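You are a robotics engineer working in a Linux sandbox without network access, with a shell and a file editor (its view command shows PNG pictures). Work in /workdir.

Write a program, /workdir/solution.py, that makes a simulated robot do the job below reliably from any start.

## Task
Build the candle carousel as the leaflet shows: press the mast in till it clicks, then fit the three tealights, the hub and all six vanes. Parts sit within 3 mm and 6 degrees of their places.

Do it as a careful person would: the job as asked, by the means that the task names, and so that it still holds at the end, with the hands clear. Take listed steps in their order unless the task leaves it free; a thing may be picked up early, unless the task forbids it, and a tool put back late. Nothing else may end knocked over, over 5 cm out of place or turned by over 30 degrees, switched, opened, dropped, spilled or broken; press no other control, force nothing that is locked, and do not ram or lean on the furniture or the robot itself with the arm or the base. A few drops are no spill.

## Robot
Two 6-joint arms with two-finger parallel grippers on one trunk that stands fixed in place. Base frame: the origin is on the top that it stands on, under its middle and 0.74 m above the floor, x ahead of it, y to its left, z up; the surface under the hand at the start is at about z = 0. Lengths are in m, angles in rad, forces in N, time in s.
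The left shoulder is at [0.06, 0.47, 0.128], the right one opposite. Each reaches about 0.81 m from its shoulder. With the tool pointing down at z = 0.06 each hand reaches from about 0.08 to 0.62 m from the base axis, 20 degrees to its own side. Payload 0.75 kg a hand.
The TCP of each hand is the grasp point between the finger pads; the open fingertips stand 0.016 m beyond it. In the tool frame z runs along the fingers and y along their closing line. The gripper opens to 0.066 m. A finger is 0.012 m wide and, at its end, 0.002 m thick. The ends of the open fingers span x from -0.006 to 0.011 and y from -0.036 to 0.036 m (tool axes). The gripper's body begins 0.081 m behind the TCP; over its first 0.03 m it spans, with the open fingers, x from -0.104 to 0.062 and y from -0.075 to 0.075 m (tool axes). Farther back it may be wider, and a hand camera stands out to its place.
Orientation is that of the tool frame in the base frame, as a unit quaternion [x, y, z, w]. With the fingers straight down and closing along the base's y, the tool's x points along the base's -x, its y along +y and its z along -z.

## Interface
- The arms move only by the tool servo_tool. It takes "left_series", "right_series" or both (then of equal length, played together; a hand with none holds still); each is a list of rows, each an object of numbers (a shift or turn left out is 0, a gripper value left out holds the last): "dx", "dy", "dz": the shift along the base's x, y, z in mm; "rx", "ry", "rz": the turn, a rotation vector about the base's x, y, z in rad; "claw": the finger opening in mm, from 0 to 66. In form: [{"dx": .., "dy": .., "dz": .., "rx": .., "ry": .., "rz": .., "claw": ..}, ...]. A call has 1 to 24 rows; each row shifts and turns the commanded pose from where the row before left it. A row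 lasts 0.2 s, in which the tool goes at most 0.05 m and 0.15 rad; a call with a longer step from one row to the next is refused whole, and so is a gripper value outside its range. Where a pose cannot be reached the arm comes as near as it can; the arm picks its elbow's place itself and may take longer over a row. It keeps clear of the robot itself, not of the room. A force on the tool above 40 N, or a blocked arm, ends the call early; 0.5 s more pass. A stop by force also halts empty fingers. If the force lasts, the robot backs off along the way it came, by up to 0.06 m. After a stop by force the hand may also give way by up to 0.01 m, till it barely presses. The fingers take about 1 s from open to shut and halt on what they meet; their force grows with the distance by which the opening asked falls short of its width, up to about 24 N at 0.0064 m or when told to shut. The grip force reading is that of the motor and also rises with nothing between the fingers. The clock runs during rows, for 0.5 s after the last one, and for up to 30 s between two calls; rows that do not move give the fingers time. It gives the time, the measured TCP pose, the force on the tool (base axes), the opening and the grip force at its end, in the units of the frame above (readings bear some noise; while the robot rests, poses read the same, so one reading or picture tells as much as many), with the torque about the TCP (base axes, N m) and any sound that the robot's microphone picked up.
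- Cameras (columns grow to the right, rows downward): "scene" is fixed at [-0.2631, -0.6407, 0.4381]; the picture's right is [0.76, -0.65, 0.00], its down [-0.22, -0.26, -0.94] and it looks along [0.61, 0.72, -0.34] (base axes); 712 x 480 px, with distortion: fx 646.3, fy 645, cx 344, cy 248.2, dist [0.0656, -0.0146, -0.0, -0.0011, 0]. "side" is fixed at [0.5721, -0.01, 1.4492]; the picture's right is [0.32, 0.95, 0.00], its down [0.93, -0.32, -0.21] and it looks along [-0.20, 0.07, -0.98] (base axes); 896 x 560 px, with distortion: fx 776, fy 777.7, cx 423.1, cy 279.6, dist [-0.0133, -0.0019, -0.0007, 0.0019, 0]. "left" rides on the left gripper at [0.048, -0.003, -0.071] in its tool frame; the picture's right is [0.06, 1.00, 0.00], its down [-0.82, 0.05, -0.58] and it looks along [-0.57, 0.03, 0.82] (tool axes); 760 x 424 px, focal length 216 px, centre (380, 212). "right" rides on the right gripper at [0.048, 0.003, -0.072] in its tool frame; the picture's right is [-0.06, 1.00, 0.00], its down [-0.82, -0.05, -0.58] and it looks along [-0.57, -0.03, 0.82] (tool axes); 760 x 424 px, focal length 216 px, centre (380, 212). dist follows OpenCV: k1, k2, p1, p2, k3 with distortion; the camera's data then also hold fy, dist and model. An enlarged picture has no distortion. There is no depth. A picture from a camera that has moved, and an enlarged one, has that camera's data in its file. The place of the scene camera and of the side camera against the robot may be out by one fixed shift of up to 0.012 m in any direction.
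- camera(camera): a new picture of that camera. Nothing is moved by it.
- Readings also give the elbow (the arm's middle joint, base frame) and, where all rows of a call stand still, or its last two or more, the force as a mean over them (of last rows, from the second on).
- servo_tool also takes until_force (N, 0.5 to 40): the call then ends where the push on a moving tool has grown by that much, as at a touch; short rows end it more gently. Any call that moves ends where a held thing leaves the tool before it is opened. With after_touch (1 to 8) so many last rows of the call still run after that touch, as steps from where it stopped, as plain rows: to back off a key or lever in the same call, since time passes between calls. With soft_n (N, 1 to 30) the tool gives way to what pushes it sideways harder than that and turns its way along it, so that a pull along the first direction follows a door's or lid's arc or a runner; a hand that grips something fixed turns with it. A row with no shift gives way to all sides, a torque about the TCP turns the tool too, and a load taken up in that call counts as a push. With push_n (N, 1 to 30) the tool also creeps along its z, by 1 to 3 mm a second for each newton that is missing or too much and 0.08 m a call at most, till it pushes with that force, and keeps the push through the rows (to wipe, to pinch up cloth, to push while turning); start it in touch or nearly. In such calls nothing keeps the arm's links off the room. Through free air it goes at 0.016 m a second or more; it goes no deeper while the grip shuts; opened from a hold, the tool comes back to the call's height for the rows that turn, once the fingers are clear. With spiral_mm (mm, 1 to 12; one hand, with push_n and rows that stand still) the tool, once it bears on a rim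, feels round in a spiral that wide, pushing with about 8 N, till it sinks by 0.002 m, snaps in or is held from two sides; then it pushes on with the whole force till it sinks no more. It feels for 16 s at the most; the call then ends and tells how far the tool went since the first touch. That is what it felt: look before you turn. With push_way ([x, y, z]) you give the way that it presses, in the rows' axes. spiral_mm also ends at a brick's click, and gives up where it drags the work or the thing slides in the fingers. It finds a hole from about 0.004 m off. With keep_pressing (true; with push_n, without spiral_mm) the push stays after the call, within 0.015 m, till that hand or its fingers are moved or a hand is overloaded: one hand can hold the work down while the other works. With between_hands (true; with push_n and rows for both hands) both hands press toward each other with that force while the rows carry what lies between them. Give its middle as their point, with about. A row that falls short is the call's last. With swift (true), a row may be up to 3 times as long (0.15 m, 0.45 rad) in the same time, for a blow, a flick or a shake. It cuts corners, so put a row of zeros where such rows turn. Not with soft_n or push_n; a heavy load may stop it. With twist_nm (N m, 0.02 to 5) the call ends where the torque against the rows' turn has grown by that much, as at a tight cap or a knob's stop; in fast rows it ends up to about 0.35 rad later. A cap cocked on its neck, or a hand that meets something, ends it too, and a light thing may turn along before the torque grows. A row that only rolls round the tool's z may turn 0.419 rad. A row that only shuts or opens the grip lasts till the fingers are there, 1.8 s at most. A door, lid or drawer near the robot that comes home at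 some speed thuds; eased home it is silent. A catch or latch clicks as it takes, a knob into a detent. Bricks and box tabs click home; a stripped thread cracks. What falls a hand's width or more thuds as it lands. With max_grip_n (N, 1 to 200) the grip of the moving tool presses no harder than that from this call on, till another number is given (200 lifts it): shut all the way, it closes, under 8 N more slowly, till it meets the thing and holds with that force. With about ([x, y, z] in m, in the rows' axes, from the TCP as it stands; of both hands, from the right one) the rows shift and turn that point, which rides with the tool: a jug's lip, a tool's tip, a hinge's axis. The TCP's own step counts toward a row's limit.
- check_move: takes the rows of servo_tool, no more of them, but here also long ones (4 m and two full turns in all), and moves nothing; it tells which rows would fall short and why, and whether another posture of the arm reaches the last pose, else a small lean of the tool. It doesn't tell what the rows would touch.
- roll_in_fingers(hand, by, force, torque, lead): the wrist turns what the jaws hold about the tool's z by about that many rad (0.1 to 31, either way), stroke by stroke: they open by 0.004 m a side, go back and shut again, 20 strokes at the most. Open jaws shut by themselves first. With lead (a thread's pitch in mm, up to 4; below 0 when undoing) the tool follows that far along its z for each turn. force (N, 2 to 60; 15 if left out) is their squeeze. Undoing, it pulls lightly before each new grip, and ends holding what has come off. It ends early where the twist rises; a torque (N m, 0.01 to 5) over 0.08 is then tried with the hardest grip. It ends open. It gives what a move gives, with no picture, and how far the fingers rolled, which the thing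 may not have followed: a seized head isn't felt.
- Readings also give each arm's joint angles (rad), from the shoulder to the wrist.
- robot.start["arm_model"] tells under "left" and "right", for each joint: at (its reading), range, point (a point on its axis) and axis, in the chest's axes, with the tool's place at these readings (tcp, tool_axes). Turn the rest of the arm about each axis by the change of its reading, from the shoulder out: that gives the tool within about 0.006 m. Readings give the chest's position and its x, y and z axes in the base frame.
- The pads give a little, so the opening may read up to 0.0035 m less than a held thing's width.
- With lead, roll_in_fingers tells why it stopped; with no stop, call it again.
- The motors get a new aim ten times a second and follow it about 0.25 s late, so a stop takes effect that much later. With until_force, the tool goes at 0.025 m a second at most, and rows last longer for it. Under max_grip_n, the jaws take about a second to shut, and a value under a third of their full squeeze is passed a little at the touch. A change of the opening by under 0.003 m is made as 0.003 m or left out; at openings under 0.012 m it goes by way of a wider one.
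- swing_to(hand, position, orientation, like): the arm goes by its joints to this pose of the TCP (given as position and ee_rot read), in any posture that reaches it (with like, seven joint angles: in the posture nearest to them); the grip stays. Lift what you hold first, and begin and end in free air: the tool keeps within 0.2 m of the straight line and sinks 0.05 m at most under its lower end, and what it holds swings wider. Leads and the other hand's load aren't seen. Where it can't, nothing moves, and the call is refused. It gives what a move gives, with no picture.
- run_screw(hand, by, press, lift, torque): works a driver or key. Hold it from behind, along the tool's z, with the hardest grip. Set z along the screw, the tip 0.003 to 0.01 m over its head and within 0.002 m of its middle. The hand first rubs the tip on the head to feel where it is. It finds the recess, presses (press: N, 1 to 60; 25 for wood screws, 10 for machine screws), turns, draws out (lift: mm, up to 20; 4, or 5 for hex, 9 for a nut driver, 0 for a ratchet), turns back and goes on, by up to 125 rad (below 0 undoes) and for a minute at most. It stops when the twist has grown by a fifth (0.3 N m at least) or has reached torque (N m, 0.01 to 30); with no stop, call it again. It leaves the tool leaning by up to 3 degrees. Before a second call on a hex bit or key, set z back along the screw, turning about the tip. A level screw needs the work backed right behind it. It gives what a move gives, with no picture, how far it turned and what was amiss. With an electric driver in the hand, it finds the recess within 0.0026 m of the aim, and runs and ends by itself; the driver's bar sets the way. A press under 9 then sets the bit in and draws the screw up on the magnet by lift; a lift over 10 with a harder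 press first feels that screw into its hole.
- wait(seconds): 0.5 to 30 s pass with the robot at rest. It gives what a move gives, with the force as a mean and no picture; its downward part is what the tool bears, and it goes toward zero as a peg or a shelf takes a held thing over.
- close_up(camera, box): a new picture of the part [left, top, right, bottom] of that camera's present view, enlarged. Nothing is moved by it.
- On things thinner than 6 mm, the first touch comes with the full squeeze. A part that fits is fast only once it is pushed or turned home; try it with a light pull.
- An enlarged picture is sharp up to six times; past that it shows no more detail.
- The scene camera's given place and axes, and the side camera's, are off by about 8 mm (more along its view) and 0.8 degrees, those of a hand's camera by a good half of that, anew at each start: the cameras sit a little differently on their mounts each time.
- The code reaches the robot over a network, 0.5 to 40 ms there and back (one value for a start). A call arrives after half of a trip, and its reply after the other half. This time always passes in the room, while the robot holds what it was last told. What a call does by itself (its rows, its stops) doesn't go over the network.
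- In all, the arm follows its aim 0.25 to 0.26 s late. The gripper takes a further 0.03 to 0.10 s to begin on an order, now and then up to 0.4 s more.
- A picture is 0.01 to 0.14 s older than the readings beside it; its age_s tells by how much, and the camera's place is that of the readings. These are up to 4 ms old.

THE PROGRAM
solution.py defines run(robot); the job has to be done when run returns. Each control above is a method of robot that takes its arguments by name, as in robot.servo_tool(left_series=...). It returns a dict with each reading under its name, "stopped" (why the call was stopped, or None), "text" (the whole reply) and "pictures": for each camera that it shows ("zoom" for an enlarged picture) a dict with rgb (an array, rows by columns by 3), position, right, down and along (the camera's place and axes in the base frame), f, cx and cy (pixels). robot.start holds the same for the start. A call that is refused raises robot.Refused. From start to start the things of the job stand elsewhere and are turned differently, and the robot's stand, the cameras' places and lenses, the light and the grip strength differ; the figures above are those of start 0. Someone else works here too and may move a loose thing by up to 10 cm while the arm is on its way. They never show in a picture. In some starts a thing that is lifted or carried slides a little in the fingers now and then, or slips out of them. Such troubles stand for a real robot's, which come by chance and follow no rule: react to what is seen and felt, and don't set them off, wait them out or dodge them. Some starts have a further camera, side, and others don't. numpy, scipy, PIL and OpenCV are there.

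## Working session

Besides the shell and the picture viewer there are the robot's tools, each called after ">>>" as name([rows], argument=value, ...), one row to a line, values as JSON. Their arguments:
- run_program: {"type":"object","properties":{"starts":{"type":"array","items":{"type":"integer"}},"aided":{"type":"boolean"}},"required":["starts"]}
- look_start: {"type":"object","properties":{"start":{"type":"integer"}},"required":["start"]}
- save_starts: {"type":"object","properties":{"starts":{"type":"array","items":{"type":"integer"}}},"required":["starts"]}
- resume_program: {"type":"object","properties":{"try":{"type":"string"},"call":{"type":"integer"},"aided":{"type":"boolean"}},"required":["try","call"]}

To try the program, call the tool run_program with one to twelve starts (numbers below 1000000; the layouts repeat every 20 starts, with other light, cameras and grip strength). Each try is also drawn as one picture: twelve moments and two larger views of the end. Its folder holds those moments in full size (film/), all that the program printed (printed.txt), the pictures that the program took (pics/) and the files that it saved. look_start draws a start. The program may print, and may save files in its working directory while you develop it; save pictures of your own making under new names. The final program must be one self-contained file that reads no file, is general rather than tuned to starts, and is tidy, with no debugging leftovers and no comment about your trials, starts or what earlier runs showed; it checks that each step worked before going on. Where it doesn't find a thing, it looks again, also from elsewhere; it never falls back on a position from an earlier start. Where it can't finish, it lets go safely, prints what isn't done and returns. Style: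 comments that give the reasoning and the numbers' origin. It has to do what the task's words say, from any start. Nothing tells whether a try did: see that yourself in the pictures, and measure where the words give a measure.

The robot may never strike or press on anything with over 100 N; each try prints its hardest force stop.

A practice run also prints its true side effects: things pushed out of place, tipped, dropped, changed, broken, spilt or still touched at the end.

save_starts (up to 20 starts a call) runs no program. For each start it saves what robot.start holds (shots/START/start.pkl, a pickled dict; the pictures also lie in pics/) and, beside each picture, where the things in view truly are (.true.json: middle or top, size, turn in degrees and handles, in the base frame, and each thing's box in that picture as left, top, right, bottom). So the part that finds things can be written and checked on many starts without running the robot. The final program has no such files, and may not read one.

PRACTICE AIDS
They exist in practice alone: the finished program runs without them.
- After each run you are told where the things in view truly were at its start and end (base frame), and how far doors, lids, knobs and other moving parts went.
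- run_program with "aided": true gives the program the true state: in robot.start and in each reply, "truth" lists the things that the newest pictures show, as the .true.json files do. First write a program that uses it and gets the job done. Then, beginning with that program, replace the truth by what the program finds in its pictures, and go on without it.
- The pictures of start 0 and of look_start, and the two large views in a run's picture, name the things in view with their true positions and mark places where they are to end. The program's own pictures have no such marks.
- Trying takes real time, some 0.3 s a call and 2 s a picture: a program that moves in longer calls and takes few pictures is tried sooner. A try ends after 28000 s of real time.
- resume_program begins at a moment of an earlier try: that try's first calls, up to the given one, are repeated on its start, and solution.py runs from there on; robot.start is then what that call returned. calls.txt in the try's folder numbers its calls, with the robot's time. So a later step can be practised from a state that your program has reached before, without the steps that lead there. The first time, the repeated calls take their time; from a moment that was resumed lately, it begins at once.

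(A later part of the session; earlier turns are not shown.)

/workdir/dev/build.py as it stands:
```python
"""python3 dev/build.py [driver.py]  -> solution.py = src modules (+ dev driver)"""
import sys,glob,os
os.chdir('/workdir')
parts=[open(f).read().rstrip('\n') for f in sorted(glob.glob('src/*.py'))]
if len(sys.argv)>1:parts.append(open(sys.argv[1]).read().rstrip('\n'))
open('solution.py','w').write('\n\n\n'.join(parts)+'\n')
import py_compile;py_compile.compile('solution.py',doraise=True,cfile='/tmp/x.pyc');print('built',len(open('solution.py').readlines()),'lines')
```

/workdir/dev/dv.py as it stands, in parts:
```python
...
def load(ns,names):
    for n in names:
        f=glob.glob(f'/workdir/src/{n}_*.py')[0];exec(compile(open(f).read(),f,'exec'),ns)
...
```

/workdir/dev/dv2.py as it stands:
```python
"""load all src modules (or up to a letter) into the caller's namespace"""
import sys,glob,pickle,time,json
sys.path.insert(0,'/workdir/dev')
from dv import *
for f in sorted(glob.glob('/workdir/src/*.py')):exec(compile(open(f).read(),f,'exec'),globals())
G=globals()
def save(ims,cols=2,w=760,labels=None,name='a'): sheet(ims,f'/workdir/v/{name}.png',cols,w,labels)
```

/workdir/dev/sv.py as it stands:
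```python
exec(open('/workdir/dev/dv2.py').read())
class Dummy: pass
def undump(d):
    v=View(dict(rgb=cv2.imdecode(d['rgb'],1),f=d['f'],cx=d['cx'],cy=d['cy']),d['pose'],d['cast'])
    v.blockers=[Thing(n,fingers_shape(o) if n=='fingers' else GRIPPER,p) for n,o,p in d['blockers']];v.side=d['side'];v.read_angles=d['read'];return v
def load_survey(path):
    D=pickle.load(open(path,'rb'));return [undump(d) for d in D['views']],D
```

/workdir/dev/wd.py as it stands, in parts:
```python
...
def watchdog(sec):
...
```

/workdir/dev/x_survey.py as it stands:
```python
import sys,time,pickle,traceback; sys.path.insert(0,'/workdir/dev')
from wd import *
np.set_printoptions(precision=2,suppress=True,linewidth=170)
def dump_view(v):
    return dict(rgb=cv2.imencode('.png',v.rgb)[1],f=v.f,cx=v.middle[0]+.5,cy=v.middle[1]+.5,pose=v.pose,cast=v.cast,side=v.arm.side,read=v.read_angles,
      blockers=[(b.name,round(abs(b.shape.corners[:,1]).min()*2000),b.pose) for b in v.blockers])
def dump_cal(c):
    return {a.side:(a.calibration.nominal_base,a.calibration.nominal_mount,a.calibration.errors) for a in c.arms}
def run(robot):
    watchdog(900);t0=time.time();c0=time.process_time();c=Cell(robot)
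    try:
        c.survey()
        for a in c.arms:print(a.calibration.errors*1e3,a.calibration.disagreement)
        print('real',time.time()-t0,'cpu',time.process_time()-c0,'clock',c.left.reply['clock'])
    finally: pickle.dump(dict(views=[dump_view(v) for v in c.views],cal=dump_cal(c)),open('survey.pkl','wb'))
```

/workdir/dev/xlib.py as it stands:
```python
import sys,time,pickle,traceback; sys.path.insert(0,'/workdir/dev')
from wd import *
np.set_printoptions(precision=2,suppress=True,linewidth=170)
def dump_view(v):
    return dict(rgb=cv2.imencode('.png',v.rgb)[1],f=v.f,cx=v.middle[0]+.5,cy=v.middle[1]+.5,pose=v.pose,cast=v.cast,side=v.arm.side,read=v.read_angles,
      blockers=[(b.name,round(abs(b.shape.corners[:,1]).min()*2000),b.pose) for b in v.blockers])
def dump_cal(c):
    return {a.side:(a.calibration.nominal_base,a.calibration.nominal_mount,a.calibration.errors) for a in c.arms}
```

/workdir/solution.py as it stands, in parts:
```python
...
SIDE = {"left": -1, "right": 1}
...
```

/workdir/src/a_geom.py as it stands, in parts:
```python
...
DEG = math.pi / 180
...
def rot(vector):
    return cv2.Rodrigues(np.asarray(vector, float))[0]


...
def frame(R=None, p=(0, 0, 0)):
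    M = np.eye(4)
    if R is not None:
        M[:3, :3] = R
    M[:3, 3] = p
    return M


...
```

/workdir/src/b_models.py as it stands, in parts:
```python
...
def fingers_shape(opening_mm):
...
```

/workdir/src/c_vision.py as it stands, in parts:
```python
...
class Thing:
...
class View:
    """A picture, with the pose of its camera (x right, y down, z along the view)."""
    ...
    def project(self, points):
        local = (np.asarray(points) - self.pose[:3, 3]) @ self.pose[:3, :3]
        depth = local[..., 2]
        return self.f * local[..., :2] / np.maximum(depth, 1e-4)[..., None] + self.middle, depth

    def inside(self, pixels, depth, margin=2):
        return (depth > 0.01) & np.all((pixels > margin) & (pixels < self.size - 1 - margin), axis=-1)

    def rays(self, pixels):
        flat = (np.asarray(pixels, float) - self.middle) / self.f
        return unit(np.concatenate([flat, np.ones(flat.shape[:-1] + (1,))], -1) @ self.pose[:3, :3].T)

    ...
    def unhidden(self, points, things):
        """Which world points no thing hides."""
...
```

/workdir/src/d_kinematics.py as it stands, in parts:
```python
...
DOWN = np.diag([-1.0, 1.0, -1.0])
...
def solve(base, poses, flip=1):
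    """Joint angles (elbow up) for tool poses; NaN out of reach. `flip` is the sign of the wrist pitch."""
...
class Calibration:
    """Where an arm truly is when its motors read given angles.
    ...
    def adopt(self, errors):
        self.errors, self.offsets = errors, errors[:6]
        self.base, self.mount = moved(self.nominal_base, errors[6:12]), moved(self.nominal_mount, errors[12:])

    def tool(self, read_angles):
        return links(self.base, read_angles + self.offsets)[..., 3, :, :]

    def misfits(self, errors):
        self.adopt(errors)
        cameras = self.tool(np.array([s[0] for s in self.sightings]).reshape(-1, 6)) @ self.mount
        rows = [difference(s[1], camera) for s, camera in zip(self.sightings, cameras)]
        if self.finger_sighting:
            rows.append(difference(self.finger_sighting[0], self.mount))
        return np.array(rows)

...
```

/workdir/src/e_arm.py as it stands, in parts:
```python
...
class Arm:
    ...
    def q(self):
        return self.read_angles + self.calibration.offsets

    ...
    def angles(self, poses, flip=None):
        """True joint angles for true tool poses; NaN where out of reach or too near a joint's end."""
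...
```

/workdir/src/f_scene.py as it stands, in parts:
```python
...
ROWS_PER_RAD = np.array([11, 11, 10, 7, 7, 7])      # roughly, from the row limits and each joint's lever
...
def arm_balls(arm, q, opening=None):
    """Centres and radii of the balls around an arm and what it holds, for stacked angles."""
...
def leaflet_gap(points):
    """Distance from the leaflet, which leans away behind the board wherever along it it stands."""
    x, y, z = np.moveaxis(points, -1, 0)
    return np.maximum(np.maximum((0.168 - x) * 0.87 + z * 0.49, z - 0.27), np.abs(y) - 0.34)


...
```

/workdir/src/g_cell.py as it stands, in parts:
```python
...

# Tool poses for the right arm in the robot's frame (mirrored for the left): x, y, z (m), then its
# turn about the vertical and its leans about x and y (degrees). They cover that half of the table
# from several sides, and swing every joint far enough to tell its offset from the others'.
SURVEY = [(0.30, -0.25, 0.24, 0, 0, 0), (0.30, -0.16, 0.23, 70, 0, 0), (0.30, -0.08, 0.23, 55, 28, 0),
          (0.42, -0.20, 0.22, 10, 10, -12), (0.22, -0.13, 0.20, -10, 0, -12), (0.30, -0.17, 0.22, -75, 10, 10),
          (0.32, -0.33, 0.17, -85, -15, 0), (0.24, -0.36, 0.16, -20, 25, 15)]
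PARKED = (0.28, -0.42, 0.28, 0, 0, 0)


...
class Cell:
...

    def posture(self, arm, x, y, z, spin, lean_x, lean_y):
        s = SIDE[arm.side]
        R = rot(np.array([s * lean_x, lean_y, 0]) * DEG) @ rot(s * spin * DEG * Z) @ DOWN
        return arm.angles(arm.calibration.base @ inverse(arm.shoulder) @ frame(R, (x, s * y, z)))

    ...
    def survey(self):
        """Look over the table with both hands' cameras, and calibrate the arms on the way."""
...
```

View /workdir/v/a.png

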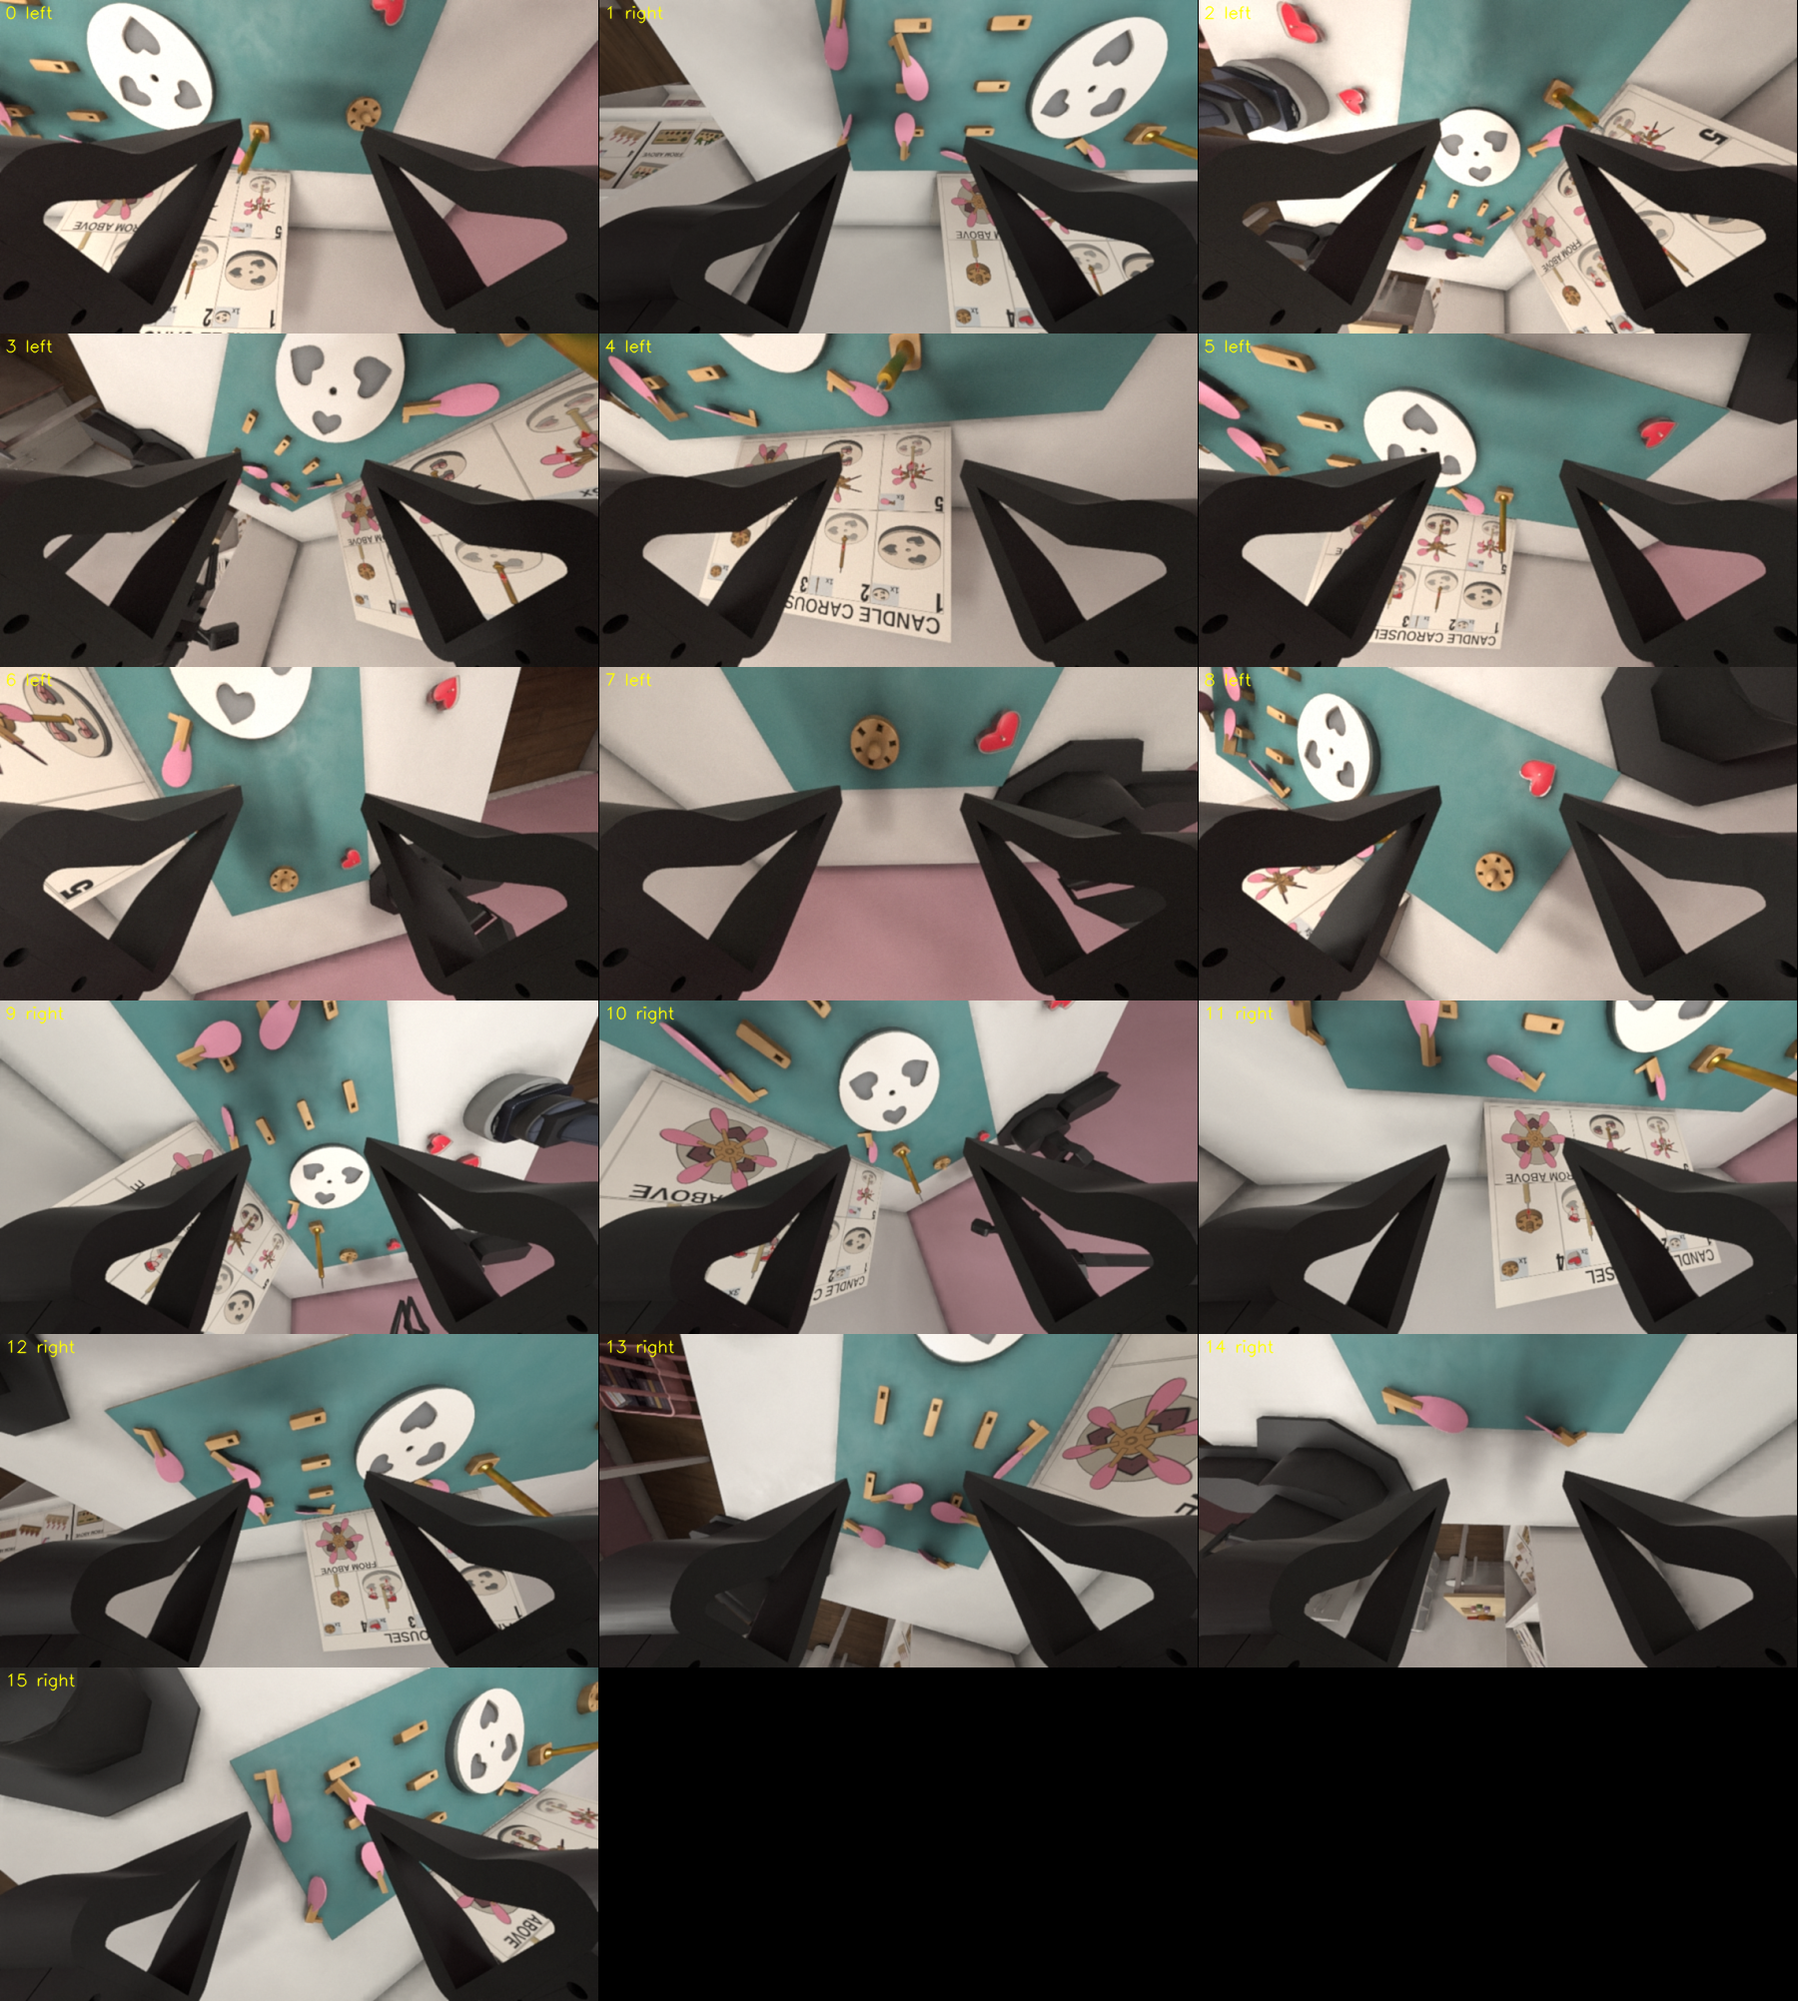

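```bash
cd /workdir && cat > dev/t22.py <<'EOF'
exec(open('/workdir/dev/sv.py').read())
V,D=load_survey('/workdir/runs/010_start2/survey.pkl')
class R: start=pickle.load(open('/workdir/shots/2/start.pkl','rb'))
c=Cell(R);a=c.right;rng=np.random.default_rng(1)
mount=a.calibration.mount
# finger mask
v0=View(R.start['pictures']['right'],mount,(0,0));px=np.stack(np.meshgrid(np.arange(0,760,4),np.arange(0,424,4)),-1).reshape(-1,2)
free=v0.unhidden(mount[:3,3]+v0.rays(px)*.3,[Thing('f',fingers_shape(66),np.eye(4))]).reshape(106,190)
free=cv2.erode(free.astype(np.uint8),np.ones((7,7)),borderValue=0)
g=np.stack(np.meshgrid(np.arange(0.0,0.57,0.03),np.arange(-.54,.541,.03)),-1).reshape(-1,2);g=np.c_[g,np.full(len(g),.02)]
keep=(np.hypot(g[:,0],g[:,1])>.08)&(np.hypot(g[:,0]-.06,np.abs(g[:,1])-.47)>.13)&~((g[:,0]<.1)&(np.abs(g[:,1])>.3));g=g[keep]
imp=np.where(np.abs(g[:,1])>.47,.3,1)
def info(cam,pts):
    v0.pose=cam;p,d=v0.project(pts);ok=v0.inside(p,d);q=(np.clip(p,0,[759,423])/4).astype(int);ok&=free[q[:,1],q[:,0]]>0
    r=pts-cam[:3,3];n=np.linalg.norm(r,axis=1);r/=n[:,None];w=ok*np.minimum(1,(.25/n)**2)*(r[:,2]<-.45)
    return w[:,None,None]*(np.eye(3)-r[:,:,None]*r[:,None]),ok
def post(p):
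    x,y,z,spin,back,side=p
    return frame(rot(spin*DEG*Z)@DOWN@rot(np.array([side,back,0])*DEG),(x,y,z))
def calj(q,mnt):
    cal=a.calibration;cal.sightings=[(q,cal.tool(q)@cal.mount,None)];m=cal.misfits(np.zeros(18))
    J=np.stack([(cal.misfits(1e-5*e)-m)/1e-5 for e in np.eye(18)],-1)[0];cal.adopt(np.zeros(18));return J
cands=[]
for k in range(9000):
    p=np.round([rng.uniform(.14,.44),rng.uniform(-.44,-.02),rng.uniform(.17,.3),5*rng.integers(-34,35),5*rng.integers(-1,8),5*rng.integers(-6,7)],2)
    P=post(p);q=a.angles(P)
    if np.isnan(q).any() or abs(q[0])>1.28 or abs(q[5])>2.8 or q[4]<.45:continue
    cen,rad=arm_balls(a,q[None],.066);cen=cen[0]
    if (leaflet_gap(cen-[.323,0,0])-rad).min()<.035 or (cen[:,2]-rad)[cen[:,1]+rad>-.30].min()<.20 or (cen[:,1]+rad).max()>.12:continue
    if (np.hypot(cen[:,0],cen[:,1])-rad).min()<.1:continue
    cam=P@mount;I,ok=info(cam,g);I2,_=info(cam,g*[1,-1,1]);M=np.diag([1,-1,1.]);I=I+M@I2@M
    onb=ok&(np.abs(g[:,0]-.35)<.15)&(np.abs(g[:,1])<.35)
    if onb.sum()<70:continue
    J=calj(q,mount);W=np.diag(1/np.array([.6e-3]*3+[2e-3]*3)**2)
    cands.append((p,q,I,J.T@W@J,onb.sum()))
print(len(cands))
tests=[frame(rot(rng.normal(size=3)*[.4,.4,0])@rot(Z*rng.uniform(-1.5,1.5))@DOWN,(rng.uniform(.2,.45),rng.uniform(-.35,.05),rng.choice([.03,.17]))) for _ in range(60)]
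tq=a.angles(np.array(tests));tq=tq[~np.isnan(tq).any(1)];T=sum(calj(q,mount)[:3].T@calj(q,mount)[:3] for q in tq)/len(tq)
P0=np.diag(Calibration.SPREAD**-2);P0[12:,12:]+=np.diag([1/.0004**2]*3+[1/.004**2]*3)
def obj(I,H,verbose=False):
    e=np.linalg.eigvalsh(I)[:,0];rms=math.sqrt(np.trace(np.linalg.solve(H+P0,T)))*1e3
    if verbose:print('cov pct',np.percentile(e,[2,5,10,25,50]),'rms',rms)
    return (imp*np.log(.03+np.minimum(e,1.5))).sum()/imp.sum()-.8*math.log(rms)
N=8
first=[i for i,cd in enumerate(cands) if abs(cd[0][3])<=20 and abs(cd[0][5])<=5 and -.3<=cd[0][1]<=-.18 and cd[0][2]>=.24 and .25<cd[0][0]<.36]
S=[max(first,key=lambda i:cands[i][4])]+list(rng.choice(len(cands),N-1))
for it in range(3):
    for k in range(1,N):
        I=sum(cands[i][2] for j,i in enumerate(S) if j!=k);H=sum(cands[i][3] for j,i in enumerate(S) if j!=k)
        S[k]=max(range(len(cands)),key=lambda i:obj(I+cands[i][2],H+cands[i][3]))
    print(obj(sum(cands[i][2] for i in S),sum(cands[i][3] for i in S),True))
park=a.angles(post((.28,-.42,.28,0,0,0)))
def ln(o):
    Q=np.array([cands[S[0]][1]]+[cands[i][1] for i in o]+[park]);return np.abs(np.diff(Q,axis=0)*ROWS_PER_RAD).max(1).sum()
o=min(itertools.permutations(S[1:]),key=ln);print(ln(o))
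for i in [S[0],*o]:print(tuple(cands[i][0].tolist()),cands[i][1],cands[i][4])
EOF
time python3 dev/t22.py
```

```text
Traceback (most recent call last):
  File "/workdir/dev/t22.py", line 29, in <module>
    if (leaflet_gap(cen-[.323,0,0])-rad).min()<.035 or (cen[:,2]-rad)[cen[:,1]+rad>-.30].min()<.20 or (cen[:,1]+rad).max()>.12:continue
                                                       ~~~~~~~~~~~~~~~~~~~~~~~~~~~~~~~~~~~~~^^
ValueError: zero-size array to reduction operation minimum which has no identity

real	0m0.589s
user	0m0.843s
sys	0m0.052s
```

```bash
cd /workdir && sed -i 's/\[cen\[:,1\]+rad>-.30\].min()/[cen[:,1]+rad>-.30].min(initial=1)/' dev/t22.py && time python3 dev/t22.py
```

```text
2762
cov pct [0.084 0.119 0.252 0.528 0.934] rms 0.6610172055595964
0.17679415538415572
cov pct [0.113 0.18  0.314 0.559 0.96 ] rms 0.6588966578071848
0.20230905016016965
cov pct [0.113 0.18  0.314 0.559 0.96 ] rms 0.6588966578071848
0.20230905016016965
89.08420785905781
(0.26, -0.2, 0.3, -10.0, -5.0, -5.0) [ 0.957 -0.133  1.487 -0.042  1.672  1.126] 181
(0.16, -0.03, 0.24, -25.0, 15.0, -5.0) [1.237 0.23  1.255 0.251 1.541 1.681] 147
(0.19, -0.03, 0.22, 10.0, 10.0, -5.0) [1.199 0.358 1.12  0.196 1.678 1.044] 105
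(0.2, -0.35, 0.19, 130.0, 15.0, 25.0) [ 1.173 -0.854  2.445 -0.445  1.293 -1.028] 82
(0.44, -0.06, 0.23, -170.0, 10.0, 15.0) [ 0.782  0.553  0.79   0.114  1.506 -2.524] 139
(0.14, -0.38, 0.18, -35.0, 15.0, -30.0) [-0.297 -1.062  2.567  0.584  1.708  0.375] 146
(0.42, -0.4, 0.18, -155.0, 20.0, 30.0) [-0.136 -0.006  1.871  0.652  1.325  2.39 ] 185
(0.44, -0.4, 0.21, -105.0, 35.0, 20.0) [-0.133  0.206  1.522  0.647  1.694  1.688] 83
real	0m28.385s
user	0m28.617s
sys	0m0.052s
```

```bash
cd /workdir && python3 - <<'EOF'
import re
p='src/g_cell.py';s=open(p).read()
a=s.index('# Tool poses for the right arm');b=s.index('PARKED =')
s=s[:a]+'''# Tool poses for the right arm in the robot's frame (mirrored for the left): x, y, z (m), then its
# turn about the vertical and its leans about its own y and x (degrees). They were chosen so that
# every place in reach is seen from several sides, and every joint swings far enough to tell its
# offset from the others'. All keep the hand above the mast and clear of the leaflet.
SURVEY = [(0.26, -0.20, 0.30, -10, -5, -5), (0.16, -0.03, 0.24, -25, 15, -5), (0.19, -0.03, 0.22, 10, 10, -5),
          (0.21, -0.34, 0.19, 130, 15, 25), (0.44, -0.06, 0.23, -170, 10, 15), (0.17, -0.37, 0.18, -35, 15, -28),
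          (0.42, -0.40, 0.18, -155, 20, 30), (0.44, -0.40, 0.21, -105, 35, 20)]
'''+s[b:]
s=s.replace('''    def posture(self, arm, x, y, z, spin, lean_x, lean_y):
        s = SIDE[arm.side]
        R = rot(np.array([s * lean_x, lean_y, 0]) * DEG) @ rot(s * spin * DEG * Z) @ DOWN
''','''    def posture(self, arm, x, y, z, spin, lean_y, lean_x):
        s = SIDE[arm.side]
        R = rot(s * spin * DEG * Z) @ DOWN @ rot(np.array([s * lean_x, lean_y, 0]) * DEG)
''')
s=s.replace('print(','log(')
open(p,'w').write(s)
p='src/e_arm.py';s=open(p).read();s=s.replace('print(','log(');open(p,'w').write(s)
open('dev/xlib.py','a').write('''_logf=None
def log(*a):
    global _logf
    if _logf is None:_logf=open('log.txt','w')
    print(*a,file=_logf,flush=True)
''')
open('dev/x_survey.py','w').write('''def run(robot):
    watchdog(900);t0=time.time();c0=time.process_time();c=Cell(robot)
    try:
        c.survey()
        for a in c.arms:log(a.calibration.errors*1e3,a.calibration.disagreement)
        log('real',time.time()-t0,'cpu',time.process_time()-c0,'clock',c.left.reply['clock'])
    finally: pickle.dump(dict(views=[dump_view(v) for v in c.views],cal=dump_cal(c)),open('survey.pkl','wb'))
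''')
open('dev/build.py','w').write('''"""python3 dev/build.py [driver.py]  -> solution.py = src modules (+ xlib + dev driver); no driver = final (log lines stripped)"""
import sys,glob,os,re
os.chdir('/workdir')
parts=[open(f).read().rstrip('\\n') for f in sorted(glob.glob('src/*.py'))]
if len(sys.argv)>1:parts+=[open(f).read().rstrip('\\n') for f in ['dev/xlib.py']+sys.argv[1:]]
s='\\n\\n\\n'.join(parts)+'\\n'
if len(sys.argv)==1:s=re.sub(r'(?m)^ *(log|keep)\\(.*\\n','',s)
open('solution.py','w').write(s)
import py_compile;py_compile.compile('solution.py',doraise=True,cfile='/tmp/x.pyc');print('built',len(open('solution.py').readlines()),'lines')
''')
open('dev/dv2.py','a').write('def log(*a): print(*a)\ndef keep(*a,**k): pass\n')
EOF
python3 dev/build.py dev/x_survey.py
```

```text
built 1349 lines
```

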